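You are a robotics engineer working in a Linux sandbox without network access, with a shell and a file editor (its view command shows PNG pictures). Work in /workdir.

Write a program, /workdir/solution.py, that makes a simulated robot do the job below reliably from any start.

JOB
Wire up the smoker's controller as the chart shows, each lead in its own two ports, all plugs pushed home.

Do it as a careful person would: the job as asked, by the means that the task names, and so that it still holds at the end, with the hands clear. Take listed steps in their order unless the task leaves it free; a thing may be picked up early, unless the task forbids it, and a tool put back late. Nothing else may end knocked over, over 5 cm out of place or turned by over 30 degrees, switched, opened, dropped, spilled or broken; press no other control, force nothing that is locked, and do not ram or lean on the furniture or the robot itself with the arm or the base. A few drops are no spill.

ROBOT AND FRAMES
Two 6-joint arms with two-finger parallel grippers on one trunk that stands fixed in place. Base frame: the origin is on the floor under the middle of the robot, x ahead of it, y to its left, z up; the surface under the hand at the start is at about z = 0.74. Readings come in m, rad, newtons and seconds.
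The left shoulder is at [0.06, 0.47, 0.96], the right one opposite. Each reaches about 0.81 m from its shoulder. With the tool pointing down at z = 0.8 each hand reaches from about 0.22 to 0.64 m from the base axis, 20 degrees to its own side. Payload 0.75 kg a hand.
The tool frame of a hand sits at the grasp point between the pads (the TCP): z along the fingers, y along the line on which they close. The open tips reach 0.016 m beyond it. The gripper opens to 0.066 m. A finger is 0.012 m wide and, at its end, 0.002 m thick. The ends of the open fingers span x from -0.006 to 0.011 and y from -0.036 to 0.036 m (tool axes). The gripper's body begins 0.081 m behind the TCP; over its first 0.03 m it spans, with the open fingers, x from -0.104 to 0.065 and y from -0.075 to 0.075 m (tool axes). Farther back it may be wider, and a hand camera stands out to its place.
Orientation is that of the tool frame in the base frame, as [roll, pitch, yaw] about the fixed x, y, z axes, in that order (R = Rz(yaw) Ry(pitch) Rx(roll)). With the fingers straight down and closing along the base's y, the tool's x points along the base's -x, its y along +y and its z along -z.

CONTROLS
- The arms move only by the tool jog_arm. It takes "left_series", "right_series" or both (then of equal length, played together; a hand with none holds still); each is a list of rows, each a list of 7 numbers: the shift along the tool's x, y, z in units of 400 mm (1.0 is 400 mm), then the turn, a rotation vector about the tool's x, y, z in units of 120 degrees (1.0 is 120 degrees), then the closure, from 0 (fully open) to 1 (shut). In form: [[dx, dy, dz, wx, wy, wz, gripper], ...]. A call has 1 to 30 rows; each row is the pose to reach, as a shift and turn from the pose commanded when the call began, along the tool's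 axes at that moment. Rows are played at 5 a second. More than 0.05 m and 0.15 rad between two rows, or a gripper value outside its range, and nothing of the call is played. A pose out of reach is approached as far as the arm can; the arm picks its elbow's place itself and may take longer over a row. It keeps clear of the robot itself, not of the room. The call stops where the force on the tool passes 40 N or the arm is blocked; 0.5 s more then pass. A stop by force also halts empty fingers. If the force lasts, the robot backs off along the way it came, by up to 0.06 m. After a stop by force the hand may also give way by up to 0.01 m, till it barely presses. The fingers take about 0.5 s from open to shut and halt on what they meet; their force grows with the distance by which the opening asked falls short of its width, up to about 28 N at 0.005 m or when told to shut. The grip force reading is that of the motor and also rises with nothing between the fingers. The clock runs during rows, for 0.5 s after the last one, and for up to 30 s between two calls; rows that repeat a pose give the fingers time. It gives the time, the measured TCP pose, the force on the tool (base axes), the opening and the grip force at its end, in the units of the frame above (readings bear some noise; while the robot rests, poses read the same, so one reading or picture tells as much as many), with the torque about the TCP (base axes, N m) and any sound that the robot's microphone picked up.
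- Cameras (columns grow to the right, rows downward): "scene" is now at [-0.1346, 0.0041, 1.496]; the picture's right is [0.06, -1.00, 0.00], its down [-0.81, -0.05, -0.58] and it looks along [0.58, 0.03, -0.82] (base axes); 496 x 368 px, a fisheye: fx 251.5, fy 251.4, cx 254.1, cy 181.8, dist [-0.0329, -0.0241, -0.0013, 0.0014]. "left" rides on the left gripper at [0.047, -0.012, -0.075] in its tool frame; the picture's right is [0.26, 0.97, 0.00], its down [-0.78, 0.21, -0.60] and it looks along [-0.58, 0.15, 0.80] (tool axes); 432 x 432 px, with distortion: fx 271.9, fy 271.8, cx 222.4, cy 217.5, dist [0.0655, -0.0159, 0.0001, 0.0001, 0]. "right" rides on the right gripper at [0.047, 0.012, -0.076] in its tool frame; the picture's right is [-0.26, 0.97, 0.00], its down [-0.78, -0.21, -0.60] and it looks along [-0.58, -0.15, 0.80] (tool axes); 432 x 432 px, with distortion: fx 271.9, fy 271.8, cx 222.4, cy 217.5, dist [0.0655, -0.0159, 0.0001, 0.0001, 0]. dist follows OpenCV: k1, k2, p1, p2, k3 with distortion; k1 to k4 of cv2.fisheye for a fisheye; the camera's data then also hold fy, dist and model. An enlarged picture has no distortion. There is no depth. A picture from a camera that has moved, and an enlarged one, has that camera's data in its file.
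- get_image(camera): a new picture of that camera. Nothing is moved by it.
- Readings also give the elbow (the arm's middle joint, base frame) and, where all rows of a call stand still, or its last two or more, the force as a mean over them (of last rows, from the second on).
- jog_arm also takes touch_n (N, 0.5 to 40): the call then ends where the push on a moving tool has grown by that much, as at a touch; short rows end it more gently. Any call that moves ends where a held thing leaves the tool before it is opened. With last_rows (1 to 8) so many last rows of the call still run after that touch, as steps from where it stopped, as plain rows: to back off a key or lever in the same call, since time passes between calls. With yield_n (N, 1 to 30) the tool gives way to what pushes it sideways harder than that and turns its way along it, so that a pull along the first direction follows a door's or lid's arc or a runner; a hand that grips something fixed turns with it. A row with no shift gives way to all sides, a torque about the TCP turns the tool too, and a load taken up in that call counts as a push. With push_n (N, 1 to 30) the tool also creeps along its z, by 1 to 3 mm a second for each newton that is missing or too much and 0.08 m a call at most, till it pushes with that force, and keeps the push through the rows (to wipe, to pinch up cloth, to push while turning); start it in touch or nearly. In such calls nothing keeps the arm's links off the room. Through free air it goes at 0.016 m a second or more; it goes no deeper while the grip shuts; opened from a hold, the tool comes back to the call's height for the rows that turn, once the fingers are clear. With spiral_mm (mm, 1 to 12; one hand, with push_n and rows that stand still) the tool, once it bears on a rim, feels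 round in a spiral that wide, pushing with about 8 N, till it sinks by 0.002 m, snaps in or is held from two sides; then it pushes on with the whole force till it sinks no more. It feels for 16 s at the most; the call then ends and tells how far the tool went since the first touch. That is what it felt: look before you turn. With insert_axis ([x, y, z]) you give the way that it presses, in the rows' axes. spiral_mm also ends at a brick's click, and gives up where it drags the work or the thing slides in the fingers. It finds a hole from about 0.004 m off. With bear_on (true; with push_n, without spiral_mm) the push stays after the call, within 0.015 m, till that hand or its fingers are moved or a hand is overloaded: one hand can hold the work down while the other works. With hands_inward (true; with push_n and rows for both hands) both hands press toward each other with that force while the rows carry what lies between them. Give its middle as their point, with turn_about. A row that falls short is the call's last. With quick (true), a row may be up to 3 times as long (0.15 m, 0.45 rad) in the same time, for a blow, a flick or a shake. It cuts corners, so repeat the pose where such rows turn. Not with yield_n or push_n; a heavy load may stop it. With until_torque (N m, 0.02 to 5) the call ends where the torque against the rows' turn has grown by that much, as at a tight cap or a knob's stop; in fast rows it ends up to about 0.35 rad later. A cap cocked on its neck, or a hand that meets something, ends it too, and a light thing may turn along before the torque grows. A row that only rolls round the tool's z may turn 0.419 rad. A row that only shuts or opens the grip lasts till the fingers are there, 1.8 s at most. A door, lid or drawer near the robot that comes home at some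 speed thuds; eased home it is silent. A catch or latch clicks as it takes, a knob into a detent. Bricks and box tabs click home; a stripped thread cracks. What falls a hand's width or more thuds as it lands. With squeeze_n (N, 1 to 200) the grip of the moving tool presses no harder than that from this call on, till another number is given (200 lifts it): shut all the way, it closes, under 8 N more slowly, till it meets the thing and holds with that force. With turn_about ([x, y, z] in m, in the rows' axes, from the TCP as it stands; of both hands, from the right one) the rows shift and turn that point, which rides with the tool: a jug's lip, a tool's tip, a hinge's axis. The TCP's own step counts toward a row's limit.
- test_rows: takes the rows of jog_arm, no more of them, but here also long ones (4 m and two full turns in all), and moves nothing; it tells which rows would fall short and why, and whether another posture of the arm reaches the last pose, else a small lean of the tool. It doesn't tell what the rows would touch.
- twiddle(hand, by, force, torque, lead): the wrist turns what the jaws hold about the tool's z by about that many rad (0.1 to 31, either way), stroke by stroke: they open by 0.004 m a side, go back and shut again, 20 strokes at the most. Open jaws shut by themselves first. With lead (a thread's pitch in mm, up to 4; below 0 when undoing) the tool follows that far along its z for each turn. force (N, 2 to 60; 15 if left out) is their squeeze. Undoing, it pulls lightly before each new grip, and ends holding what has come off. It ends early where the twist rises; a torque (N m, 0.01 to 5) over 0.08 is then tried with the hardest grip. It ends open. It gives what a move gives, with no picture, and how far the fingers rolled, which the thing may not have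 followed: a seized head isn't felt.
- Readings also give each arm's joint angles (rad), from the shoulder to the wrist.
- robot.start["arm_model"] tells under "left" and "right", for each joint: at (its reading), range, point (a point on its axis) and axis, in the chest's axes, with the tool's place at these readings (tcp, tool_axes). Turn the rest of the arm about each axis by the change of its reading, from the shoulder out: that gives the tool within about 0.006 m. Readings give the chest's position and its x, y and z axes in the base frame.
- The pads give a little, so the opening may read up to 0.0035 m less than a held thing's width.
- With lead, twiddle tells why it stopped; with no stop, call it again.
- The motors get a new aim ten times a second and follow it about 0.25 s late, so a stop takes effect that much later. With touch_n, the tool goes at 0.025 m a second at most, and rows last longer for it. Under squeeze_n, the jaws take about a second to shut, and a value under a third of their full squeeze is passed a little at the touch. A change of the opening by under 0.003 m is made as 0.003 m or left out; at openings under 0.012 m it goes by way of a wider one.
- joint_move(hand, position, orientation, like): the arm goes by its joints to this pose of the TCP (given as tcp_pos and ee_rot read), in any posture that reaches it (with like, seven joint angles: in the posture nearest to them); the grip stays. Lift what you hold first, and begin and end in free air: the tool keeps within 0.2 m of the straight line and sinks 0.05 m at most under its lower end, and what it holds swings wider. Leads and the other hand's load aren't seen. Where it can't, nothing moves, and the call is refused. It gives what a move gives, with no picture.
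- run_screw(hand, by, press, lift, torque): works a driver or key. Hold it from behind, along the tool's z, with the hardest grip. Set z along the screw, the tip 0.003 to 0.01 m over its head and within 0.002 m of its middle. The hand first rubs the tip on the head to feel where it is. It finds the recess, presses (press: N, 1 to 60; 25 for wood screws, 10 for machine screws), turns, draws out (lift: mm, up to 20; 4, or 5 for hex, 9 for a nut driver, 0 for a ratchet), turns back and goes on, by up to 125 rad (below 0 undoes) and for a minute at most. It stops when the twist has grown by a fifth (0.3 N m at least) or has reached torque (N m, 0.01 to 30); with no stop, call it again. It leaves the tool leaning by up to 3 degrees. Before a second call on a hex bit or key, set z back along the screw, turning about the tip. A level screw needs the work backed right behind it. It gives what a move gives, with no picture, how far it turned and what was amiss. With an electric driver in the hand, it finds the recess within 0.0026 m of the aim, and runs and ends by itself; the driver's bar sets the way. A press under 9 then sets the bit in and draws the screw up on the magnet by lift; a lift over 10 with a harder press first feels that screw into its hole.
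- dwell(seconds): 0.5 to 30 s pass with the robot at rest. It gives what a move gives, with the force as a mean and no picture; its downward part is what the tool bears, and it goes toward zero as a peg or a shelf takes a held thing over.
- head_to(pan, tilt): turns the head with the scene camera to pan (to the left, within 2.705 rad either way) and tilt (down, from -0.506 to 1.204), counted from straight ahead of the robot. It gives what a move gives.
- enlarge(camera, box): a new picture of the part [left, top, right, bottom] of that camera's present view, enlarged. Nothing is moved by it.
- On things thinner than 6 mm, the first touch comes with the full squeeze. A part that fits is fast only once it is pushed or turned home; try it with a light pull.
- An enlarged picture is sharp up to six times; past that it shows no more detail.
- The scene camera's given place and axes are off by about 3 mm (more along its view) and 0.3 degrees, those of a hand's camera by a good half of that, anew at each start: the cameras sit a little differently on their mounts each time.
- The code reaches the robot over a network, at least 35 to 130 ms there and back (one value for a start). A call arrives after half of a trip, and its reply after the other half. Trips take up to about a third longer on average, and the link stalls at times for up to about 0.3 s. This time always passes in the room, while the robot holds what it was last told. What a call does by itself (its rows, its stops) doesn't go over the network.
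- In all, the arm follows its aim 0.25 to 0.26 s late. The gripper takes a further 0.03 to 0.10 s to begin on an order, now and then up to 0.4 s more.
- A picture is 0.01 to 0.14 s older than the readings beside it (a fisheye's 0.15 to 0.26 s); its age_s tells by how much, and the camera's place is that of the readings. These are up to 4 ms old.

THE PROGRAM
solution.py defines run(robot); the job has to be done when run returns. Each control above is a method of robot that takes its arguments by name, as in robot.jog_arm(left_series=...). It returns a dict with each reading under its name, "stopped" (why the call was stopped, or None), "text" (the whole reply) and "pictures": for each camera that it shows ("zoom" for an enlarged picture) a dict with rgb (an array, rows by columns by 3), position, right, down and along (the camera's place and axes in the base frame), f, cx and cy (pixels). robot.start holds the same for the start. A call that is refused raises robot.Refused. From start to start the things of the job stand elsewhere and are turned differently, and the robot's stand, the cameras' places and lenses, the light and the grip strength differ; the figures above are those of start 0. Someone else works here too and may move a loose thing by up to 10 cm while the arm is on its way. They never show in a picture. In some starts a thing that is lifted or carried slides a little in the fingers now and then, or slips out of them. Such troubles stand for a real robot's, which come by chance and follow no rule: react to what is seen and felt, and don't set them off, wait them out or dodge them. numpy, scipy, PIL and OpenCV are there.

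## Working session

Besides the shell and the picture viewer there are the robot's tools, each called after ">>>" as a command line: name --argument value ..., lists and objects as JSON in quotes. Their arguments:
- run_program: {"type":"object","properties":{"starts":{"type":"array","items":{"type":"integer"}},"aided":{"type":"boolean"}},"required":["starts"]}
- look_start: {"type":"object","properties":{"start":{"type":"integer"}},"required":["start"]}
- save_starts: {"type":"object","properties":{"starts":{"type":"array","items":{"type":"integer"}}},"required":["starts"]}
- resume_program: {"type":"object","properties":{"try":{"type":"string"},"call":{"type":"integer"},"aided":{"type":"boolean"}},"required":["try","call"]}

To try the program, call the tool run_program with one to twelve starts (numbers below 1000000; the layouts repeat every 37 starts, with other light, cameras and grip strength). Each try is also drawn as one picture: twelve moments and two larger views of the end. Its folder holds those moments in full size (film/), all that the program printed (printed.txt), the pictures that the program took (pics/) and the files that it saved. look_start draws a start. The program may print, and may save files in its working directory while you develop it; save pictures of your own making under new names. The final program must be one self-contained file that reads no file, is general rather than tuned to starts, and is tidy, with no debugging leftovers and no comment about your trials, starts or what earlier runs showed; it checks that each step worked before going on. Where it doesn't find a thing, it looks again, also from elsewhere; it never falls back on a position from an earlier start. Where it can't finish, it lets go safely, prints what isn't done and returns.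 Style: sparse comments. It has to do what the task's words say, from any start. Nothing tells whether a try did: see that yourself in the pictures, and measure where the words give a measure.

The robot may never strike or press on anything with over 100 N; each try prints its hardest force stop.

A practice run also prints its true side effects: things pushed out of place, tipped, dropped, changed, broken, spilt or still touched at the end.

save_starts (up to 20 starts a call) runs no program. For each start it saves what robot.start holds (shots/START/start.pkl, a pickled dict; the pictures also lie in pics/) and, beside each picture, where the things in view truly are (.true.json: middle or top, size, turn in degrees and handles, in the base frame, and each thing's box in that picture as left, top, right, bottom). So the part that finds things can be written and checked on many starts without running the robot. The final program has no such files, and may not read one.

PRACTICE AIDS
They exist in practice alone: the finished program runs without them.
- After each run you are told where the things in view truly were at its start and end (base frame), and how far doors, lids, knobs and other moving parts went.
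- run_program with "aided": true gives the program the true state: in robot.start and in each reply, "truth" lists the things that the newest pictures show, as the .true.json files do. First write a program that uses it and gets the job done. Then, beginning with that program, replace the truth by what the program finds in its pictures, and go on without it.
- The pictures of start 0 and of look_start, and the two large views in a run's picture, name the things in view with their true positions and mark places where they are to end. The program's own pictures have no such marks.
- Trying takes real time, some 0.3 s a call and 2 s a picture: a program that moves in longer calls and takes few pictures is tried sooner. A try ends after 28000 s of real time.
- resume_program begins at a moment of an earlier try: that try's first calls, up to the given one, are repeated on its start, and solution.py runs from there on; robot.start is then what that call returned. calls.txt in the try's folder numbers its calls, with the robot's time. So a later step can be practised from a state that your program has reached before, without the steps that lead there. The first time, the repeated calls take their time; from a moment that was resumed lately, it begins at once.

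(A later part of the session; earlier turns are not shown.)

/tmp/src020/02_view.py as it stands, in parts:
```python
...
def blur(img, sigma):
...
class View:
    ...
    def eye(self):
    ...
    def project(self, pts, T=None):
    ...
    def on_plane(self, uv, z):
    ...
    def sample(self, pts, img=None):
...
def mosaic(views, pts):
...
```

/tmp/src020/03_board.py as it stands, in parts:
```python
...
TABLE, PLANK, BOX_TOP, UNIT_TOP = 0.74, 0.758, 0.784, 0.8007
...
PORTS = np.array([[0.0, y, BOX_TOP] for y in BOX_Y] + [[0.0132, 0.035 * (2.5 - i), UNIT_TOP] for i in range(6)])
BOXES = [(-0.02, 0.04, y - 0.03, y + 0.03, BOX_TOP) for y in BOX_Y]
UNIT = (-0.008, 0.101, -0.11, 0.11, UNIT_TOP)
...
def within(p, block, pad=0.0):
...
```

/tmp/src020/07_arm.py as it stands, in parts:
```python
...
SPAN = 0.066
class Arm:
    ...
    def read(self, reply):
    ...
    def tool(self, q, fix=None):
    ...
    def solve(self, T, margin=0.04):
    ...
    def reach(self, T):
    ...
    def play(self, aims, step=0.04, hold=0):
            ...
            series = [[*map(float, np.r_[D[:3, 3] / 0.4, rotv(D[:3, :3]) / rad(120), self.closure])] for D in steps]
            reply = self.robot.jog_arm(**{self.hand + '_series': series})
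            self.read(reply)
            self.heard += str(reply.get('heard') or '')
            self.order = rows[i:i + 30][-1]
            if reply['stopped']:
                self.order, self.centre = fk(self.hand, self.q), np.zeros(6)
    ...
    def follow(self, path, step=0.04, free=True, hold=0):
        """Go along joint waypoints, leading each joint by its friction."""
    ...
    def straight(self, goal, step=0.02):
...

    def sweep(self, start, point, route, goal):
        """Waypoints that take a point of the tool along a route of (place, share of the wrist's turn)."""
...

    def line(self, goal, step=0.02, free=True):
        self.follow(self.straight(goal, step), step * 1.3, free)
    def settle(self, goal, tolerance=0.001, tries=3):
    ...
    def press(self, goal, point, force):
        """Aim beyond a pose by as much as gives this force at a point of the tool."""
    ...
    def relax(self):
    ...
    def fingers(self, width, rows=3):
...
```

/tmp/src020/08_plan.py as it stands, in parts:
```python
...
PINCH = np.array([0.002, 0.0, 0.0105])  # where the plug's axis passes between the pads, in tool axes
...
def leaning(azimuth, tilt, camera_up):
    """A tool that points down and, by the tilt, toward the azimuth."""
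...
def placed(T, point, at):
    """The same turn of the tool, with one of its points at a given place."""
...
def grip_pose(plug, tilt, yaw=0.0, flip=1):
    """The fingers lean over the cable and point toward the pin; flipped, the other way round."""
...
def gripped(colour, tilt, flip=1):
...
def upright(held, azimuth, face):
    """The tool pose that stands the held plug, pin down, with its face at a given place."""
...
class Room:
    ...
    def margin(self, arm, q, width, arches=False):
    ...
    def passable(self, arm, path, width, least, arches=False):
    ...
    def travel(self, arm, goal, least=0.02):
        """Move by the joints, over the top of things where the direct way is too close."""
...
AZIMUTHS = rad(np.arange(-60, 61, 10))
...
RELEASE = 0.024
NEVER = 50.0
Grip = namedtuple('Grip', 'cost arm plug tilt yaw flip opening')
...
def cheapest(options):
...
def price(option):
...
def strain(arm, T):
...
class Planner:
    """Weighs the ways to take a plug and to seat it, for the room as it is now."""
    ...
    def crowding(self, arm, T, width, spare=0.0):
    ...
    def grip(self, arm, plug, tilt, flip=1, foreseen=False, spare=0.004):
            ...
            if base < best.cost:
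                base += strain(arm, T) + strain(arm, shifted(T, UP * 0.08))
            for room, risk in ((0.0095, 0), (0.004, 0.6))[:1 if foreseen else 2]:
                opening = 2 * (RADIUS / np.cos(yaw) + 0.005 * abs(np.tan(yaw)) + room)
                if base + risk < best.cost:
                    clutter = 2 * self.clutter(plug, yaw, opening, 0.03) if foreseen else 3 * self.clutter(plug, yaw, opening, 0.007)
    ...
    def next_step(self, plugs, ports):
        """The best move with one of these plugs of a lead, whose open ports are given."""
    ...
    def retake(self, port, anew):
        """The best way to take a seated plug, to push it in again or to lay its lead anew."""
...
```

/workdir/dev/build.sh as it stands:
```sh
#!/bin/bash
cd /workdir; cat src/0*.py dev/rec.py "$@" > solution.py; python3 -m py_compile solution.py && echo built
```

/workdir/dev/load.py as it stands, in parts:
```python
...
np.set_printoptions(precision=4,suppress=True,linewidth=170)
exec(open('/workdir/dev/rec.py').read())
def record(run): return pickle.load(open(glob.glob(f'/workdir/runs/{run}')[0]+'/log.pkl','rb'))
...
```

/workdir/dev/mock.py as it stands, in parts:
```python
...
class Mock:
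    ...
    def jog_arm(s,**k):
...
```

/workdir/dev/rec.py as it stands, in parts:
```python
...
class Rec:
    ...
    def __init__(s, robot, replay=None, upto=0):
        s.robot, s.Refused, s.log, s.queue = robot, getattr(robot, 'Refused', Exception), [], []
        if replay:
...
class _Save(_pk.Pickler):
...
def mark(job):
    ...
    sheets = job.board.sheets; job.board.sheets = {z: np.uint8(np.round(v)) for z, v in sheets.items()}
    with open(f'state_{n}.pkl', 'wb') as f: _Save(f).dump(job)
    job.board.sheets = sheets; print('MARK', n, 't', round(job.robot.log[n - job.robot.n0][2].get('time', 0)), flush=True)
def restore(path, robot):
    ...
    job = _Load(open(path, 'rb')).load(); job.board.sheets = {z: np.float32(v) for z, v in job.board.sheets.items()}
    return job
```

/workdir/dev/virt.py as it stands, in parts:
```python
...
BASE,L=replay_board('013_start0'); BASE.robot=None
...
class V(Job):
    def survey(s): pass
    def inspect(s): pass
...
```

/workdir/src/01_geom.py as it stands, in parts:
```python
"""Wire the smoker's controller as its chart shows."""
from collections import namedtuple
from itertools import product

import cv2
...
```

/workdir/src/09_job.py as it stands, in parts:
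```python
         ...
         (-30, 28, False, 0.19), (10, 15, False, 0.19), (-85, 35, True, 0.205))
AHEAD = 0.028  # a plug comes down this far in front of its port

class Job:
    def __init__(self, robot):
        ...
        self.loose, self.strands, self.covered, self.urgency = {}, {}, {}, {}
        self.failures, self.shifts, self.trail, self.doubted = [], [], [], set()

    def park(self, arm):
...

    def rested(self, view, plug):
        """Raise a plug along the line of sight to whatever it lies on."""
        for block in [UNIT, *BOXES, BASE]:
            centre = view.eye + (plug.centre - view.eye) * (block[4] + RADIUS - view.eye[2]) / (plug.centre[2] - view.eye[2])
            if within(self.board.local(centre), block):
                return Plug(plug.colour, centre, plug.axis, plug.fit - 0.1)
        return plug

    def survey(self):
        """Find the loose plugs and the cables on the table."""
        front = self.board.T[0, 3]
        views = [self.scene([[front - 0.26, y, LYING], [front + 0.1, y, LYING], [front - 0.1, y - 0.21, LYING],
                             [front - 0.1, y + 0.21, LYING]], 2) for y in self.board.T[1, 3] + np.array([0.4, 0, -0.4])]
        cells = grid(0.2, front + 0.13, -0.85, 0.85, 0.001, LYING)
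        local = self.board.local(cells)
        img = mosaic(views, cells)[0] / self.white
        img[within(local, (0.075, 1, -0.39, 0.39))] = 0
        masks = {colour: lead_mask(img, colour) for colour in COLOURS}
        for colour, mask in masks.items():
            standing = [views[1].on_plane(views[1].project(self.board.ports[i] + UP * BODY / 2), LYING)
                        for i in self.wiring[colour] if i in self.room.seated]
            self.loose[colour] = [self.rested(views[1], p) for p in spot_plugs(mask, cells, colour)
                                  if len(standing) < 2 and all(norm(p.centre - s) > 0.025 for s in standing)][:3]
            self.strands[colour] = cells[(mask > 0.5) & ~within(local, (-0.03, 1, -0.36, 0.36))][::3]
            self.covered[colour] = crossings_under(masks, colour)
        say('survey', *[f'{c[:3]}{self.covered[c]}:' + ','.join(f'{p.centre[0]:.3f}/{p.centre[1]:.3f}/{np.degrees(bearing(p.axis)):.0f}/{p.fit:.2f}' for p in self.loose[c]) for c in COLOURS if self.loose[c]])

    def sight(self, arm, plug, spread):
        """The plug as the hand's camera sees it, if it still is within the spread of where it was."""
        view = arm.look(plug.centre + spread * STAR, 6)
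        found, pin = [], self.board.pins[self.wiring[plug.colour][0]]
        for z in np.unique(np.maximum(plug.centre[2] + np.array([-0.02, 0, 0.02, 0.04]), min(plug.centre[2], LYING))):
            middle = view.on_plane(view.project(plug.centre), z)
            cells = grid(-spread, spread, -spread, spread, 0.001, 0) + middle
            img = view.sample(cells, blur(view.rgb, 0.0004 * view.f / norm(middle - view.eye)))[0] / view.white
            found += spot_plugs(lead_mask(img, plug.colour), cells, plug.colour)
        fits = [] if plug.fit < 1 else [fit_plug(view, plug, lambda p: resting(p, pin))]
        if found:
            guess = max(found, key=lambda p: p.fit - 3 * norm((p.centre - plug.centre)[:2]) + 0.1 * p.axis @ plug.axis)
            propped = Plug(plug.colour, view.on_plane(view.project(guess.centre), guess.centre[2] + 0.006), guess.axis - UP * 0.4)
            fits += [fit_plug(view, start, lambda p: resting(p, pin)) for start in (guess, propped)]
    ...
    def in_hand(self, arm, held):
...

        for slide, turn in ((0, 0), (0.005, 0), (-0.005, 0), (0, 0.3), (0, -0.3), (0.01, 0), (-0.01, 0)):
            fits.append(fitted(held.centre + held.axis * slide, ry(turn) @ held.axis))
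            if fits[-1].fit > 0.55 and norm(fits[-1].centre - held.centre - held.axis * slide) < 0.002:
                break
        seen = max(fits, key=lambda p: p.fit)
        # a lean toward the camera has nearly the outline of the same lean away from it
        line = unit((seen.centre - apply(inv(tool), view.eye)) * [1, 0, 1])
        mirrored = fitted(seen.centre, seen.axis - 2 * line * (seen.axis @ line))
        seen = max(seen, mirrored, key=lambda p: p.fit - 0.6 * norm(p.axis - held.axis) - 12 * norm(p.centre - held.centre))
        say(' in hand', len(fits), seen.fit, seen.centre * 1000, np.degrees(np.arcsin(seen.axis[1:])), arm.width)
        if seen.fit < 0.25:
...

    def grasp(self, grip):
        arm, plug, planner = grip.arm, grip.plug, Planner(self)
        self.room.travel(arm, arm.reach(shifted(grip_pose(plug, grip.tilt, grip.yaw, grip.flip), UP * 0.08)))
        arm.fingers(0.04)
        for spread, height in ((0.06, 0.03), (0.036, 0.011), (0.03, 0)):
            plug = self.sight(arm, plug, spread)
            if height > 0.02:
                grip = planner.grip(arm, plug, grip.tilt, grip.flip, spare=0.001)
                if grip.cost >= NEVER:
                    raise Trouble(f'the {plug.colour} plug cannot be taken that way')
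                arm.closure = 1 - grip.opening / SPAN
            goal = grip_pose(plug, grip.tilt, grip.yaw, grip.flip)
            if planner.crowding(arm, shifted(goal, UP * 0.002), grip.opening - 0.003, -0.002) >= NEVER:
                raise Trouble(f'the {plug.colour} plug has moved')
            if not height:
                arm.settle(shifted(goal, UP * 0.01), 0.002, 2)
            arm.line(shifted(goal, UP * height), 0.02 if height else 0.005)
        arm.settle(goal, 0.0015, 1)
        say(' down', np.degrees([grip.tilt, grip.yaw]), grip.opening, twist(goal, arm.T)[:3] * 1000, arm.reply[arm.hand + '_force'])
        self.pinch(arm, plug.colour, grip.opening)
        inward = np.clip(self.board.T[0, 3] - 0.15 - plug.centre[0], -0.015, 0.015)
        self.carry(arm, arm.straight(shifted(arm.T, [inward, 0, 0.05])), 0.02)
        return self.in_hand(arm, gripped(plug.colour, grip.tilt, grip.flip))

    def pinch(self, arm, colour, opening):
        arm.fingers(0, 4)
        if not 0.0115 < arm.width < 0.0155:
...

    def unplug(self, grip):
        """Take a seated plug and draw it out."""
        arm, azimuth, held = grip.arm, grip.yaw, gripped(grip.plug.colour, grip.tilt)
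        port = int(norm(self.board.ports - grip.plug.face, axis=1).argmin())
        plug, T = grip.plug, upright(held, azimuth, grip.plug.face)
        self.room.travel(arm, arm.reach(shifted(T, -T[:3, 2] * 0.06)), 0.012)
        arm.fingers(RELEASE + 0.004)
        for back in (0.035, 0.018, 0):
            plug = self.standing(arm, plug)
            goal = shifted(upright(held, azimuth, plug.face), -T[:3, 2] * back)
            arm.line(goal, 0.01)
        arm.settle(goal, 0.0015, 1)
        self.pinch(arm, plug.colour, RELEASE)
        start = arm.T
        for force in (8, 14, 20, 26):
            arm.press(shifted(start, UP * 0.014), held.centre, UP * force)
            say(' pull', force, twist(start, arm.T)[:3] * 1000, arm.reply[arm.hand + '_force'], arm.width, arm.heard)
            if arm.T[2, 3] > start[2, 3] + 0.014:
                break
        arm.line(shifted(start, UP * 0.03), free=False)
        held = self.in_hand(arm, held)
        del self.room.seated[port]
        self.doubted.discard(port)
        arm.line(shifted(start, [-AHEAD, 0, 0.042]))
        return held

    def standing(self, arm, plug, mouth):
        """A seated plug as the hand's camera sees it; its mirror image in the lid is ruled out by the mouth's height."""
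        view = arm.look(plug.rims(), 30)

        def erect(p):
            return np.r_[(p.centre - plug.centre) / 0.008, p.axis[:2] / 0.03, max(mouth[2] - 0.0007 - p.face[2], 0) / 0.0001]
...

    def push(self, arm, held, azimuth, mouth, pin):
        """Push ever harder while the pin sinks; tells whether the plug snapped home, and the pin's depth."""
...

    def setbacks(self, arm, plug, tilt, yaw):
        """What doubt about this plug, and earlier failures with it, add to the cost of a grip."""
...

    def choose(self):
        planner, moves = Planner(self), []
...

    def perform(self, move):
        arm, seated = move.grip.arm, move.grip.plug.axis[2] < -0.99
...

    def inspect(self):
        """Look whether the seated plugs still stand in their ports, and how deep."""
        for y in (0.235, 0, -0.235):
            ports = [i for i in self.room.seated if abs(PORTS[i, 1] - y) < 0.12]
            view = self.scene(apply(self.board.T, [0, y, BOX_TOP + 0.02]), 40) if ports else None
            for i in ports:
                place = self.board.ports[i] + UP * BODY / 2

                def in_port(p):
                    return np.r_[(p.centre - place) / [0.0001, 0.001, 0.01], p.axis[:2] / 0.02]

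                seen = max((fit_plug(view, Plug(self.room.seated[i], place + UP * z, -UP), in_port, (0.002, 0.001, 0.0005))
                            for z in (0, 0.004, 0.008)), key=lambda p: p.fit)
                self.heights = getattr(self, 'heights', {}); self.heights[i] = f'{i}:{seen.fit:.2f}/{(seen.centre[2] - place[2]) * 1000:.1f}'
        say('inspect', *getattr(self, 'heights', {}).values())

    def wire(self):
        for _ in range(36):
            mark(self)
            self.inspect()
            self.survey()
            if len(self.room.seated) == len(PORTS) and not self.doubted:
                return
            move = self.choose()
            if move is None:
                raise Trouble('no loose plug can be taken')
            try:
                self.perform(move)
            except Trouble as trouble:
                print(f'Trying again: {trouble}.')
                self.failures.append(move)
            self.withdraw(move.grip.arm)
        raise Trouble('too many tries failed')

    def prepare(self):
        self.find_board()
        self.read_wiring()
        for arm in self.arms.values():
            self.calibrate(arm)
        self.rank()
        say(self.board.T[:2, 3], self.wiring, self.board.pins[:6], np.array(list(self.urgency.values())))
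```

```bash
cd /workdir; python3 - <<'E'
p='src/09_job.py'; s=open(p).read()
def sub(old,new,cnt=1):
    global s
    assert s.count(old)>=1,old
    s=s.replace(old,new) if cnt==0 else s.replace(old,new,cnt)
def block(start,end,new):
    global s
    a=s.index(start); b=s.index(end,a+1); s=s[:a]+new+s[b:]

sub('''AHEAD = 0.028  # a plug comes down this far in front of its port

class Job:''','''AHEAD = 0.028  # a plug waits this far in front of its port
APPROACHES = (0.018, 0.0, -0.014)  # and comes down this far in front of it, in turn


class Job:''')
sub('''        self.failures, self.shifts, self.trail, self.doubted = [], [], [], set()
''','''        self.failures, self.shifts, self.trail, self.sighted = [], [], [], {}
        self.doubted, self.seatings = set(), [0] * len(PORTS)
''')
sub('''        for slide, turn in ((0, 0), (0.005, 0), (-0.005, 0), (0, 0.3), (0, -0.3), (0.01, 0), (-0.01, 0)):
            fits.append(''','''        def likely(p):
            return p.fit - 0.6 * norm(p.axis - held.axis) - 12 * norm(p.centre - held.centre)

        for slide, turn in ((0, 0), (0.005, 0), (-0.005, 0), (0, 0.3), (0, -0.3), (0.01, 0), (-0.01, 0)):
            fits.append(''')
sub('''        seen = max(fits, key=lambda p: p.fit)
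        # a lean''','''        seen = max(fits, key=likely)
        # a lean''')
sub('''        mirrored = fitted(seen.centre, seen.axis - 2 * line * (seen.axis @ line))
        seen = max(seen, mirrored, key=lambda p: p.fit - 0.6 * norm(p.axis - held.axis) - 12 * norm(p.centre - held.centre))
''','''        seen = max(seen, fitted(seen.centre, seen.axis - 2 * line * (seen.axis @ line)), key=likely)
''')

block("    def rested(self","    def sight(self",'''    def rested(self, view, plug):
        """Raise a plug along the line of sight to whatever it lies on."""
        known = self.sighted.get(plug.colour)
        if known and norm(view.on_plane(view.project(known.centre), LYING) - plug.centre) < 0.012 and known.axis @ plug.axis > 0.8:
            return known
        for block in [UNIT, *BOXES, BASE]:
            centre = view.on_plane(view.project(plug.centre), block[4] + RADIUS)
            if within(self.board.local(centre), block):
                return Plug(plug.colour, centre, plug.axis, plug.fit - 0.1)
        return plug

    def overview(self):
        front, middle = self.board.T[:2, 3]
        return [self.scene([front - 0.09, middle + y, LYING] + STAR * [0.18, 0.21, 0], 2) for y in (0.4, 0, -0.4)]

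    def survey(self, views):
        """Find the loose plugs and the cables on the table."""
        cells = grid(0.17, self.board.T[0, 3] + 0.13, -0.85, 0.85, 0.001, LYING)
        local = self.board.local(cells)
        img = mosaic(views, cells)[0] / views[0].white
        img[within(local, (0.075, 1, -0.39, 0.39))] = 0
        masks = {colour: lead_mask(img, colour) for colour in COLOURS}
        for colour, mask in masks.items():
            standing = [views[0].on_plane(views[0].project(self.board.ports[i] + UP * BODY / 2), LYING)
                        for i in self.wiring[colour] if i in self.room.seated]
            self.loose[colour] = [self.rested(views[0], p) for p in spot_plugs(mask, cells, colour)
                                  if all(norm(p.centre - s) > 0.025 for s in standing)][:3]
            self.strands[colour] = cells[(mask > 0.5) & ~within(local, (-0.03, 1, -0.36, 0.36))][::3]
            self.covered[colour] = crossings_under(masks, colour)
        say('survey', *[f'{c[:3]}{self.covered[c]}:' + ','.join(f'{p.centre[0]:.3f}/{p.centre[1]:.3f}/{np.degrees(bearing(p.axis)):.0f}/{p.fit:.2f}' for p in self.loose[c]) for c in COLOURS if self.loose[c]])

    def search(self):
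        """Look over the table with the hands' cameras till a move is found."""
        for arm in self.arms.values():
            for x, y in product((-0.2, -0.05), (0.55, 0.3, 0.05)):
                point = apply(arm.mount, [0, 0, 0.3])
                target = [self.board.T[0, 3] + x, y * SIDE[arm.hand], TABLE]
                poses = [arm.solve(placed(leaning(rad(azimuth) * SIDE[arm.hand], rad(tilt), False), point, target), 0.1)
                         for tilt in (0, -15, 15) for azimuth in (0, -40, 40)]
                if free := [q for q in poses if q is not None and self.room.margin(arm, q, SPAN) > 0.04]:
                    self.room.travel(arm, free[0])
                    self.survey([arm.look()])
                    if move := self.choose(False):
                        self.park(arm)
                        return move
            self.park(arm)
        return None

''')

block("    def grasp(self","    def pinch(self",'''    def grasp(self, grip):
        arm, plug, planner = grip.arm, grip.plug, Planner(self)
        self.room.travel(arm, arm.reach(shifted(grip_pose(plug, grip.tilt, grip.yaw, grip.flip), UP * 0.08)))
        arm.fingers(0.04)
        for spread, height in ((0.06, 0.03), (0.036, 0.011), (0.03, 0)):
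            self.sighted.pop(plug.colour, None)
            plug = self.sighted[plug.colour] = self.sight(arm, plug, spread)
            if height > 0.02:
                planned, grip = grip, planner.grip(arm, plug, grip.tilt, grip.flip, spare=0.001)
                if grip.cost > planned.cost + 4:
                    raise Trouble(f'the {plug.colour} plug lies otherwise than it seemed')
                arm.closure = 1 - grip.opening / SPAN
            goal = grip_pose(plug, grip.tilt, grip.yaw, grip.flip)
            if planner.crowding(arm, shifted(goal, UP * 0.002), grip.opening - 0.003, -0.002) >= NEVER:
                raise Trouble(f'the {plug.colour} plug has moved')
            if not height:
                arm.settle(shifted(goal, UP * 0.01), 0.002, 2)
            arm.line(shifted(goal, UP * height), 0.02 if height else 0.005)
        arm.settle(goal, 0.0015, 1)
        say(' down', np.degrees([grip.tilt, grip.yaw]), grip.opening, twist(goal, arm.T)[:3] * 1000, arm.reply[arm.hand + '_force'])
        del self.sighted[plug.colour]
        self.pinch(arm, plug.colour, grip.opening)
        self.carry(arm, arm.slide([np.clip(self.board.T[0, 3] - 0.15 - plug.centre[0], -0.015, 0.015), 0, 0.05]), 0.02)
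        return self.in_hand(arm, gripped(plug.colour, grip.tilt, grip.flip))

''')

block("    def unplug(self","    def standing(self",'''    def unplug(self, grip):
        """Take a seated plug and draw it out."""
        arm, azimuth, held = grip.arm, grip.yaw, gripped(grip.plug.colour, grip.tilt)
        port = int(norm(self.board.ports - grip.plug.face, axis=1).argmin())
        plug, T = grip.plug, upright(held, azimuth, grip.plug.face)
        self.room.travel(arm, arm.reach(shifted(T, -T[:3, 2] * 0.06)), 0.012)
        arm.fingers(RELEASE + 0.004)
        for back in (0.035, 0.018, 0):
            plug = self.standing(arm, plug, grip.plug.face - UP * 0.001)
            goal = shifted(upright(held, azimuth, plug.face), -T[:3, 2] * back)
            arm.line(goal, 0.01)
        arm.settle(goal, 0.0015, 1)
        self.pinch(arm, plug.colour, RELEASE)
        self.doubted.add(port)
        start = arm.T
        for force in (8, 12, 16, 20, 24, 24):
            arm.press(shifted(start, UP * (max(arm.T[2, 3] - start[2, 3], 0) + 0.002)), held.centre, UP * force)
            say(' pull', force, twist(start, arm.T)[:3] * 1000, arm.reply[arm.hand + '_force'], arm.width, arm.heard)
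            if 'pop' in arm.heard or arm.T[2, 3] > start[2, 3] + 0.009:
                break
        else:
            arm.relax()
            raise Trouble(f'the {plug.colour} plug does not come out')
        del self.room.seated[port]
        self.doubted.discard(port)
        arm.line(shifted(start, UP * 0.03), free=False)
        arm.line(shifted(start, [-AHEAD, 0, 0.042]))
        self.trail = [arm.reach(placed(start, held.centre, self.board.ports[port] * [1, 1, 0] + [-0.07, 0, BOX_TOP + 0.02]))]
        return self.in_hand(arm, held)

''')

block("    def push(self","    def setbacks(self",'''    def push(self, arm, held, azimuth, mouth, forces):
        """Push ever harder while the pin sinks; tells whether the plug snapped home."""
        heard, spot, pin = '', mouth, self.board.pins[self.wiring[held.colour][0]]
        face = held.moved(arm.T).face - mouth
        for force in forces:
            arm.press(upright(held, azimuth, spot + UP * max(face[2] - 0.002, 0)), held.centre, -UP * force)
            heard += arm.heard
            before, face = face, held.moved(arm.T).face - mouth
            say('  push', force, face * 1000, arm.reply[arm.hand + '_force'], arm.heard)
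            entering = face[2] < (pin - 0.001 if force < 8 else max(ENTERED, before[2] - 0.0012))
            if 'snap' in heard or not entering or face[2] < -0.003 or norm(face[:2]) > 0.004:
                break
            spot = mouth + face * [1, 1, 0]
        arm.relax()
        return 'snap' in heard + arm.heard

    def enter(self, arm, held, port, azimuth):
        """Come in low, under other leads, and dab the pin on the likeliest spots till it goes in."""
        pin, mouth, seen = self.board.pins[port], self.board.ports[port], []

        def look(reach):
            seen.extend(place for place in [self.see_mouth(arm, port, mouth, reach)] if place is not None)
            return np.mean(seen[-3:], 0) if seen else mouth

        def tip():
            plug = held.moved(arm.T)
            return plug.face + plug.axis * pin - mouth

        def entered():
            return tip()[2] < ENTERED - pin and norm(tip()[:2]) < 0.006

        for aside in (0, 0.015, -0.015):
            if not seen:
                arm.settle(upright(held, azimuth, mouth + [-AHEAD, aside, 0.042]), 0.01, 1)
                mouth = look(0.012)
        ahead = APPROACHES[self.seatings[port] % len(APPROACHES)]
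        arm.follow([arm.reach(upright(held, azimuth, mouth + [-ahead, 0, z])) for z in (0.042, pin + 0.007)], 0.02)
        spots = grid(-0.005, 0.005, -0.005, 0.005, 0.0005, 0)
        odds = 1 / (1 + (norm(spots, axis=2) / 0.0015) ** 2) ** 2
        for dab in range(14):
            aim = spots.reshape(-1, 3)[blur(odds, 2).argmax()]
            arm.settle(upright(held, azimuth, mouth + aim + UP * (pin + 0.007)), 0.003, 1)
            if dab % 2 == 0:
                mouth, held = look(0.008), self.in_hand(arm, held)
            above = upright(held, azimuth, mouth + aim + UP * (pin + 0.003))
            arm.line(above)
            if norm((tip() - aim)[:2]) > 0.0012:
                arm.line(above)
            arm.line(shifted(above, -UP * 0.006), 0.003, free=False)
            say(' dab', aim[:2] * 1000, tip() * 1000)
            if norm((tip() - aim)[:2]) < 0.0022 or tip()[2] < -0.003:
                if self.push(arm, held, azimuth, mouth + aim, (7, 11, 15)):
                    return held, mouth, True
                if entered():
                    held = self.in_hand(arm, held)
                if entered():
                    spot = mouth + tip() * [0.5, 0.5, 0]
                    arm.line(upright(held, azimuth, spot + UP * (pin + tip()[2])), free=False)
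                    snapped = self.push(arm, held, azimuth, spot, (12, 16, 20, 24))
                    held = held if snapped else self.in_hand(arm, held)
                    if snapped or entered():
                        return held, mouth, snapped
            odds *= 1 - 0.8 * np.exp(-(norm((spots - tip())[..., :2], axis=2) / 0.0014) ** 4)
            arm.line(shifted(arm.T, UP * (0.006 - min(tip()[2], 0))), free=False)
        raise Trouble(f'the {held.colour} plug does not enter its port')

    def insert(self, arm, held, port, azimuth):
        held = self.in_hand(arm, held)
        goal, azimuth = self.hover(arm, held, port, azimuth)
        if np.abs(goal - arm.q).max() > 0.1:
            self.carry(arm, arm.sweep(arm.q, held.centre, [], goal), 0.015)
        self.trail.append(arm.q)
        held, mouth, snapped = self.enter(arm, held, port, azimuth)
        self.trail, self.room.seated[port] = [], held.colour
        self.doubted.add(port)
        self.seatings[port] += 1
        plug = held.moved(arm.T)
        arm.fingers(RELEASE)
        plug = self.standing(arm, plug, mouth)
        if not snapped and plug.face[2] - mouth[2] > HOME:
            by_shoulder = Plug(held.colour, PINCH + held.axis * (BODY / 2 + 0.007), held.axis)
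            arm.settle(upright(by_shoulder, azimuth, plug.face))
            arm.fingers(0, 4)
            snapped = self.push(arm, by_shoulder, azimuth, plug.face * [1, 1, 0] + UP * mouth[2], (11, 15, 19))
            arm.fingers(RELEASE)
            plug = self.standing(arm, plug, mouth)
        say(' seated', snapped, (plug.face - mouth) * 1000, plug.axis)
        if plug.face[2] - mouth[2] < HOME + 0.0007 * snapped:
            self.doubted.discard(port)

    def put_back(self, arm):
        """Lay whatever is still held where it came from, by the way it came."""
        trail, self.trail = self.trail, []
        if trail and arm.closure > 0.9 and arm.width > 0.004:
            arm.relax()
            arm.follow(arm.slide(UP * 0.025), 0.015, free=False)
            arm.follow(trail[::-1], 0.022)

    def withdraw(self, arm):
        """Let go and take the hand out of the way; where it catches on a lead, go back and leave another way."""
        with suppress(Trouble):
            self.put_back(arm)
        if arm.closure > 0.9:
            arm.fingers(RELEASE)
        start, back = arm.q, -arm.T[:3, 2]
        for attempt in range(4):
            try:
                if attempt:
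                    arm.follow([start], 0.015, free=False)
                ways = [back * 0.07, UP * 0.06, back * [0.09, 0.09, 0], back * 0.03]
                paths = [arm.slide(way) for way in ways[attempt:] + ways[:attempt] if arm.T[2, 3] < 0.9]
                for path in [path for path in paths if self.room.passable(arm, [arm.q] + path, arm.width, 0.004)][:1]:
                    arm.follow(path, 0.02)
                return self.park(arm)
            except Trouble as trouble:
                print(f'Leaving another way: {trouble}.')
        raise Trouble(f'the {arm.hand} hand does not get clear')

''')
sub("APPROACHES = (0.018, 0.0, -0.014)  # and comes down this far in front of it, in turn\n","APPROACHES = (0.018, 0.0, -0.014)  # and comes down this far in front of it, in turn\nENTERED, HOME = 0.0062, 0.0009  # the gap under a plug whose pin is in, and under one that is home\n")

block("    def choose(self","    def perform(self",'''    def crossings(self, colour):
        """How much this lead, once in, would lie in the way of ports that are still open."""
        low, high = sorted(PORTS[self.wiring[colour], 1])
        return sum(1 if i >= 6 else 0.3 for i, port in enumerate(PORTS) if low < port[1] < high and i not in self.room.seated)

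    def choose(self, undo=True):
        planner, moves = Planner(self), []
        for port in self.doubted if undo else ():
            if self.seatings[port] < 6 and (move := Planner(self).retake(port, len(self.open_ports(self.room.seated[port])) == 1)):
                return move
        for colour, plugs in self.loose.items():
            ports = self.open_ports(colour)
            move = planner.next_step(plugs, ports) if ports else None
            if len(ports) == 1:
                if undo and price(move) > 12:
                    move = Planner(self).retake(sum(self.wiring[colour]) - ports[0], True) or move
                moves.append(move and move._replace(cost=move.cost - 9))
            elif move:
                extra = 2.5 * min(self.covered[colour], 2) + self.crossings(colour) - self.urgency[colour]
                moves.append(move._replace(cost=move.cost + extra))
        say('options', *[f'{m.grip.plug.colour[:3]}:{m.cost:.1f}' for m in moves if m])
        return cheapest(moves)

''')

block("    def inspect(self","    def prepare(self",'''    def inspect(self):
        """Look whether the seated plugs still stand in their ports, and how deep."""
        report = []  # dev
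        for y in (0.235, 0, -0.235):
            ports = [i for i in self.room.seated if abs(PORTS[i, 1] - y) < 0.12]
            view = self.scene(apply(self.board.T, [0, y, BOX_TOP + 0.02]), 40) if ports else None
            for i in ports:
                colour, place = self.room.seated[i], self.board.ports[i] + UP * BODY / 2

                def in_port(p):
                    return np.r_[(p.centre - place) / [0.0001, 0.001, 0.01], p.axis[:2] / 0.02]

                seen = max((fit_plug(view, Plug(colour, place + UP * z, -UP), in_port, (0.002, 0.001, 0.0005))
                            for z in (0, 0.004, 0.008)), key=lambda p: p.fit)
                report.append(f'{i}:{seen.fit:.2f}/{(seen.centre[2] - place[2]) * 1000:.1f}')  # dev
                shown = view.sample(place + grid(-0.004, 0.004, -0.004, 0.004, 0.001, 0), colour_map(view.rgb / view.white, colour))[0]
                if seen.fit < 0.3 and shown.mean() < 0.3:
                    print(f'The {colour} plug has come out of its port.')
                    del self.room.seated[i]
                    self.doubted.discard(i)
                elif seen.fit > 0.55 and seen.centre[2] - place[2] > 0.0035:
                    self.doubted.add(i)
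        say('inspect', *report)

    def wire(self):
        for _ in range(48):
            mark(self)
            self.inspect()
            if len(self.room.seated) == len(PORTS) and not self.doubted:
                return
            self.survey(self.overview())
            move = self.choose() or self.search()
            if move is None:
                raise Trouble('no way was found to take what is left')
            try:
                self.perform(move)
            except Trouble as trouble:
                print(f'Trying again: {trouble}.')
                self.failures.append(move)
            self.withdraw(move.grip.arm)
        raise Trouble('too many tries failed')

''')
open(p,'w').write(s)

p='src/01_geom.py'; s=open(p).read()
sub("from collections import namedtuple\n","from collections import namedtuple\nfrom contextlib import suppress\n")
open(p,'w').write(s)

p='src/07_arm.py'; s=open(p).read()
block("    def sweep(self","    def line(self",'''    def aimed(self, q, point, place):
        """The joints that bring a point of the tool to a place, the wrist staying as it is."""
        q = q.copy()
        for _ in range(3):
            at = apply(self.tool(q), point)
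            J = np.array([apply(self.tool(q + d), point) - at for d in np.eye(6)[:3] * 1e-4]).T / 1e-4
            q[:3] += np.linalg.solve(J.T @ J + np.eye(3) * 0.001, J.T @ (place - at))
            q[2] = np.clip(q[2], 0.6, 2.9)
        return q

    def sweep(self, start, point, route, goal):
        """Waypoints that take a point of the tool along a route of (place, share of the wrist's turn)."""
        path = [start]
        stations = [(apply(self.tool(start), point), 0), *route, (apply(self.tool(goal), point), 1)]
        for (a, s), (b, t) in zip(stations, stations[1:]):
            n = int(max(norm(b - a) / 0.028, (t - s) * np.abs(goal - start)[3:].sum() / 0.15)) + 1
            for k in np.arange(1, n + 1) / n:
                wrist = start[3:] + (goal - start)[3:] * (s + (t - s) * k)
                path.append(self.aimed(np.r_[path[-1][:3], wrist], point, a + (b - a) * k))
        return path[1:-1] + [goal]

    def slide(self, way):
        """Waypoints that shift the tool, turning it only where its reach leaves no choice."""
        try:
            return self.straight(shifted(self.T, way))
        except Trouble:
            return self.sweep(self.q, np.zeros(3), [], self.aimed(self.q, np.zeros(3), self.T[:3, 3] + way))

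''')
sub('''            reply = self.robot.jog_arm(**{self.hand + '_series': series})
''','''            try:
                reply = self.robot.jog_arm(**{self.hand + '_series': series})
            except self.robot.Refused as refusal:
                raise Trouble(f'the {self.hand} arm refused to move: {refusal}')
''')
open(p,'w').write(s)

p='src/08_plan.py'; s=open(p).read()
sub('''                base += strain(arm, T) + strain(arm, shifted(T, UP * 0.08))
''','''                base += strain(arm, T) + strain(arm, shifted(T, UP * 0.08))
            if base < best.cost and np.abs(arm.solve(T) - arm.solve(shifted(T, UP * 0.08))).max() > 1:
                continue
''')
open(p,'w').write(s)
E
sed -i 's/    def survey(s): pass/    def survey(s,v): pass\n    def overview(s): pass/' dev/virt.py
cat src/0*.py > /tmp/all.py; python3 -m py_compile /tmp/all.py; grep -n "fit" src/08_plan.py src/09_job.py | grep -n "plug.fit"
```

```text
3:src/09_job.py:110:                return Plug(plug.colour, centre, plug.axis, plug.fit - 0.1)
5:src/09_job.py:159:        fits = [] if plug.fit < 1 else [fit_plug(view, plug, lambda p: resting(p, pin))]
27:src/09_job.py:497:        cost = 2 * ramp(plug.fit, 0.8, 0.55) if plug.fit else 0
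```

```bash
cd /workdir; cat > dev/ed.py <<'E'
class Ed:
    def __init__(s,name): import glob; s.p=glob.glob(f'/workdir/src/{name}*')[0]; s.s=open(s.p).read()
    def sub(s,old,new,cnt=1):
        assert s.s.count(old)>=1,old
        s.s=s.s.replace(old,new) if cnt==0 else s.s.replace(old,new,cnt); s.save(); return s
    def block(s,start,end,new):
        a=s.s.index(start); b=s.s.index(end,a+1) if end else len(s.s); s.s=s.s[:a]+new+s.s[b:]; s.save(); return s
    def save(s): open(s.p,'w').write(s.s)
E
python3 - <<'E'
import sys; sys.path.insert(0,'/workdir/dev'); from ed import Ed
Ed('02').sub('''    def inside(self''','''    def behind(self, point, z):
        """The place at this height that shows where the point does."""
        return self.eye + (point - self.eye) * (z - self.eye[2]) / (point[2] - self.eye[2])

    def inside(self''')
j=Ed('09')
j.sub("view.on_plane(view.project(known.centre), LYING)","view.behind(known.centre, LYING)")
j.sub("view.on_plane(view.project(plug.centre), block[4] + RADIUS)","view.behind(plug.centre, block[4] + RADIUS)")
j.sub('''[views[0].on_plane(views[0].project(self.board.ports[i] + UP * BODY / 2), LYING)
                        for i in self.wiring[colour] if i in self.room.seated]''','''[views[0].behind(self.board.ports[i] + UP * BODY / 2, LYING) for i in self.wiring[colour] if i in self.room.seated]''')
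j.sub("view.on_plane(view.project(plug.centre), z)","view.behind(plug.centre, z)")
j.sub("view.on_plane(view.project(guess.centre), guess.centre[2] + 0.006)","view.behind(guess.centre, guess.centre[2] + 0.006)")
j.sub("for tilt in (0, -15, 15) for","for tilt in (-30, -15, 0) for")
j.sub("        self.trail = [arm.reach(placed(start, held.centre, self.board.ports[port] * [1, 1, 0] + [-0.07, 0, BOX_TOP + 0.02]))]\n","        self.trail = [arm.slide([-0.05, 0, -0.035])[-1], arm.slide([-0.05, 0, 0])[-1]]\n")
j.sub("            arm.follow(trail[::-1], 0.022)\n","            arm.follow(trail[np.abs(np.array(trail) - arm.q).sum(1).argmin()::-1], 0.022)\n")
j.sub('''                    if snapped or entered():
                        return held, mouth, snapped
''','''                    if snapped or entered() and (stalled or tip()[2] < 0.002 - pin):
                        return held, mouth, snapped
                    stalled = True
''')
j.sub("        pin, mouth, seen = self.board.pins[port], self.board.ports[port], []\n","        pin, mouth, seen, stalled = self.board.pins[port], self.board.ports[port], [], False\n")
j.sub("            except Trouble as trouble:\n                print(f'Trying again","            except self.mishaps as trouble:\n                print(f'Trying again")
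j.sub("        self.robot = robot\n","        self.robot, self.mishaps = robot, (Trouble, robot.Refused, ValueError, cv2.error)\n")
j.s=j.s.rstrip('\n')+'''

    def let_go(self):
        for arm in self.arms.values():
            with suppress(*self.mishaps):
                if self.room:
                    self.withdraw(arm)
            with suppress(*self.mishaps):
                arm.fingers(max(arm.width, RELEASE))

    def report(self):
        if not self.wiring:
            return print('Not done: no lead is plugged in.')
        for colour, ports in self.wiring.items():
            for port in ports:
                if port not in self.room.seated or port in self.doubted:
                    print(f"Not done: the {colour} plug is not home in {'the controller' if port >= 6 else 'its box'}.")


def run(robot):
    job = Job(robot)
    try:
        job.prepare()
        job.wire()
        print('All six leads are plugged in as the chart shows.')
    except job.mishaps as trouble:
        print(f'Stopping: {trouble}.')
        job.let_go()
        job.report()
'''; j.save()
Ed('08').sub('''            grip = Grip(costs.min(), arm, Plug(colour, self.ports[port] + UP * BODY / 2, -UP), tilt, AZIMUTHS[costs.argmin()], 1, RELEASE)
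''','''            plug, azimuth = Plug(colour, self.ports[port] + UP * BODY / 2, -UP), AZIMUTHS[costs.argmin()]
            grip = Grip(costs.min() + self.job.setbacks(arm, plug, tilt, azimuth), arm, plug, tilt, azimuth, 1, RELEASE)
''')
E
cat > dev/main.py <<'E'

RESUME = None
def run(robot):
    rec = Rec(robot); job = None
    try:
        if RESUME:
            rec.n0 = RESUME[1]
            job = restore(f'/workdir/runs/{RESUME[0]}/state_{RESUME[1]}.pkl', rec)
        else:
            job = Job(rec)
            job.prepare()
        job.wire()
        print('DONE')
    except Trouble as t:
        print('GAVE UP', t); job.let_go(); job.report()
    finally:
        rec.save()
        print('\n' * 2100)
E
python3 - <<'E'
p='/workdir/dev/rec.py'; s=open(p).read()
s=s.replace("getattr(robot, 'Refused', Exception)","getattr(robot, 'Refused', KeyError)")
s=s.replace("    with open(f'state_{n}.pkl', 'wb') as f: _Save(f).dump(job)\n","    keep, job.mishaps = job.mishaps, None\n    with open(f'state_{n}.pkl', 'wb') as f: _Save(f).dump(job)\n    job.mishaps = keep\n")
s=s.replace("    return job\n","    job.mishaps = (Trouble, robot.Refused, ValueError, cv2.error)\n    for k, v in dict(sighted={}, seatings=[0] * 12).items(): job.__dict__.setdefault(k, v)\n    return job\n")
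open(p,'w').write(s)
E
timeout 550 python3 dev/virt.py 1,3,4 q > /tmp/v1 2>&1 & timeout 550 python3 dev/virt.py 6,8,10 q > /tmp/v2 2>&1; wait; cat /tmp/v1 /tmp/v2 | cut -c1-130
```

```text
== layout 1 [ 0.5065 -0.0428]
green  r cost 0.9 grip 0.1 port 4 [ 40.   0. -40.  20.] 1   lay None 45 0 0.17 38
green  r cost -4.4 grip 3.6 port 11 [24. 15.  0.  0.] 1   bring 0.13 0.5 34
blue   r cost 0.7 grip 0.1 port 5 [ 40.   0. -20.  40.] 1   lay None 30 0 0.17 24
blue   r cost -8.5 grip 0.5 port 10 [40. 15.  0.  0.] 1   bring 0.13 0.5 26
yellow l cost 2.0 grip 0.1 port 8 [ 40.   0. -20.  40.] 1   lay None 30 -20 0.17 24
yellow r cost -5.1 grip 0.2 port None [0. 0. 0. 0.] 1   set down 0.7027983374823884
yellow r cost -8.7 grip 0.1 port 3 [32.  0.  0.  0.] 1   bring 0.13 0.5 36
orange r cost 1.8 grip 0.1 port 6 [ 40.   0.  20. -40.] 1   lay None 30 20 0.13 29
orange l cost -6.8 grip 1.2 port 1 [24.  0.  0.  0.] 1   bring 0.13 0.5 38
red    l cost 1.5 grip 0.4 port 0 [ 32. -15.  50. -10.] 1   lay 45 45 0 0.17 40
red    l cost -5.8 grip 0.0 port None [0. 0. 0. 0.] 1   set down 0.19519846497302107
red    l cost -8.9 grip 0.0 port 7 [ 40.   0. -10.   0.] 1   bring 0.13 0.5 26
purple l cost 0.8 grip 0.1 port 2 [ 40.   0.  30. -30.] 1   lay None 30 0 0.17 32
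purple l cost -8.0 grip 0.5 port 9 [ 40. -15. -20.   0.] 1   bring 0.13 0.5 24 22s
== layout 3 [ 0.4958 -0.0425]
green  r cost 1.0 grip 0.2 port 4 [ 40.   0. -40.  20.] 1   lay 45 45 0 0.17 40
green  r cost -3.4 grip 4.6 port 11 [24. 30.  0.  0.] 1   bring 0.13 0.5 32
blue   r cost 0.7 grip 0.1 port 5 [ 40.   0. -20.  40.] 1   lay None 30 0 0.17 24
blue   r cost -8.3 grip 0.5 port 10 [ 32. -15.   0.   0.] 1   bring 0.13 0.5 30
red    l cost 2.0 grip 0.1 port 0 [ 40.   0.  20. -40.] 1   lay 45 30 0 0.17 37
red    l cost -8.5 grip 0.5 port 7 [ 40. -15.   0.   0.] 1   bring 0.13 0.5 24
orange r cost 1.9 grip 0.5 port 6 [ 40.  15.  20. -30.] 1   lay None 45 0 0.17 27
orange l cost -6.8 grip 1.2 port 1 [24.  0.  0.  0.] 1   bring 0.13 0.5 36
purple l cost 1.8 grip 0.0 port 2 [ 32.   0.  20. -40.] 1   lay None 30 0 0.17 30
purple l cost -5.8 grip 0.0 port None [0. 0. 0. 0.] 1   set down 0.24591314894764355
purple l cost -8.8 grip 0.0 port 9 [ 40.   0. -30.   0.] 1   bring 0.13 0.5 22
yellow l cost 1.1 grip 0.0 port 8 [ 32.   0. -20.  40.] 1   lay None 30 0 0.17 29
yellow r cost -6.3 grip 1.7 port 3 [24. 15.  0.  0.] 1   bring 0.13 0.5 40 19s
== layout 4 [0.5086 0.0116]
blue   r cost 2.0 grip 0.1 port 5 [ 40.   0. -20.  40.] 1   lay 45 30 0 0.17 38
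blue   r cost -8.9 grip 0.1 port 10 [40.  0.  0.  0.] 1   bring 0.13 0.5 24
green  r cost 0.9 grip 0.1 port 4 [ 40.   0. -40.  20.] 1   lay 45 45 0 0.17 39
green  r cost -8.5 grip 0.5 port 11 [40. 15.  0.  0.] 1   bring 0.13 0.5 26
red    l cost 2.2 grip 0.1 port 0 [ 40.   0.  10. -50.] 1   lay None 20 0 0.17 20
red    l cost -7.6 grip 0.4 port 7 [ 24. -15.   0.   0.] 1   bring 0.13 0.5 30
purple l cost 2.6 grip 0.1 port 2 [ 40.   0.  40. -20.] 1   lay 45 30 0 0.17 30
purple l cost -3.4 grip 4.6 port 9 [ 24. -15. -10.   0.] 1   bring 0.13 0.5 28
yellow l cost 2.1 grip 0.1 port 8 [ 40.   0. -20.  30.] 1   lay None 30 0 0.17 20
yellow r cost -3.0 grip 5.0 port 3 [24. 30.  0.  0.] 1   bring 0.13 0.5 38
orange r cost 3.5 grip 0.0 port None [0. 0. 0. 0.] 1   set down 0.46967874196091053
orange l cost 0.5 grip 0.0 port 1 [ 40.   0.  40. -20.] 1   lay None 45 0 0.17 30
orange l cost -7.9 grip 0.1 port 6 [24.  0.  0.  0.] 1   bring 0.13 0.5 30 25s
== layout 6 [ 0.4579 -0.0901]
blue   r cost 2.0 grip 0.1 port 5 [ 40.   0. -20.  40.] 1   lay None 30 0 0.17 23
blue   r cost -7.6 grip 0.4 port 10 [24. 15.  0.  0.] 1   bring 0.13 0.5 32
red    l cost 2.3 grip 0.1 port 0 [ 40.   0.  50. -10.] 1   lay None 45 0 0.17 36
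red    l cost -8.7 grip 0.0 port 7 [ 32.   0. -10.   0.] 1   bring 0.13 0.5 26
orange r cost 1.7 grip 0.0 port 6 [ 32.   0.  20. -30.] 1   lay None 30 0 0.17 27
orange r cost -7.5 grip 0.0 port 1 [32.  0. 40.  0.] 1   bring 0.13 0.5 20
purple l cost 1.8 grip 0.1 port 2 [ 40.   0.  20. -40.] 1   lay None 20 0 0.17 24
purple l cost -6.2 grip 2.2 port 9 [ 32. -30. -30.   0.] 1   bring 0.13 0.5 28
yellow l cost 2.3 grip 0.3 port 8 [ 40.   0. -20.  40.] 1   lay None 20 -40 0.13 26
yellow r cost -4.8 grip 0.6 port None [0. 0. 0. 0.] 1   set down 0.6475431925535111
yellow r cost -8.5 grip 0.5 port 3 [ 40. -15.   0.   0.] 1   bring 0.13 0.5 30
green  r cost 3.4 grip 2.9 port 4 [ 40. -30. -40.  20.] 1   lay None 30 -20 0.17 28
green  r cost -8.8 grip 0.0 port 11 [32.  0.  0.  0.] 1   bring 0.13 0.5 32 30s
== layout 8 [0.4531 0.0082]
blue   r cost 2.0 grip 0.1 port 5 [ 40.   0. -20.  40.] 1   lay None 30 0 0.17 26
blue   r cost -7.3 grip 0.7 port 10 [ 24. -15.   0.   0.] 1   bring 0.13 0.5 28
orange r cost 1.8 grip 0.1 port 6 [ 40.   0.  30. -30.] 1   lay None 20 20 0.17 22
orange l cost -7.7 grip 1.0 port 1 [ 32. -15.   0.   0.] 1   bring 0.13 0.5 38
red    l cost 0.8 grip 0.1 port 0 [ 40.   0.  20. -40.] 1   lay 45 30 0 0.17 35
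red    l cost -8.5 grip 0.5 port 7 [ 40. -15.   0.   0.] 1   bring 0.13 0.5 26
green  r cost 2.4 grip 1.6 port 4 [ 40.  15. -40.  20.] 1   lay None 30 -20 0.17 34
green  r cost -8.5 grip 0.5 port 11 [40. 15.  0.  0.] 1   bring 0.13 0.5 28
yellow l cost 2.3 grip 0.0 port 8 [ 32.   0. -20.  40.] 1   lay None 30 0 0.17 24
yellow l cost -5.4 grip 1.9 port 3 [ 32.  30. -40.   0.] 1   bring 0.13 0.5 20
purple l cost 2.1 grip 1.7 port 2 [ 40. -30.  40. -20.] 1   lay None 45 0 0.17 36
purple l cost -7.3 grip 0.7 port 9 [ 24.   0. -10.   0.] 1   bring 0.13 0.5 28 25s
== layout 10 [ 0.4988 -0.0377]
purple l cost 3.8 grip 0.1 port 2 [ 40.   0.  40. -10.] 1   lay None 45 20 0.17 34
purple l cost -8.6 grip 0.0 port 9 [ 32.   0. -20.   0.] 1   bring 0.13 0.5 26
orange r cost 1.3 grip 0.0 port 6 [ 32.   0.  30. -20.] 1   lay None 30 0 0.17 29
orange l cost -5.5 grip 2.5 port 1 [ 24. -15.   0.   0.] 1   bring 0.13 0.5 34
red    l cost 0.6 grip 0.0 port 0 [ 32.   0.  20. -40.] 1   lay 45 30 0 0.17 38
red    l cost -7.5 grip 0.5 port 7 [ 24. -15. -10.   0.] 1   bring 0.13 0.5 32
green  r cost 2.0 grip 0.5 port 4 [ 40. -15. -10.  50.] 1   lay None 45 0 0.17 36
green  r cost -8.7 grip 0.0 port 11 [32.  0.  0.  0.] 1   bring 0.13 0.5 30
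blue   r cost 0.7 grip 0.1 port 5 [ 40.   0. -20.  40.] 1   lay None 30 0 0.17 25
blue   r cost -8.5 grip 0.5 port 10 [ 40. -15.   0.   0.] 1   bring 0.13 0.5 28
yellow l cost 1.0 grip 0.1 port 8 [ 40.   0. -20.  40.] 1   lay None 30 -20 0.17 26
yellow r cost -8.2 grip 0.6 port 3 [32.  0.  0.  0.] 1   bring 0.13 0.5 38 22s
```

```bash
cd /workdir; dev/build.sh dev/main.py
```

```text
built
```

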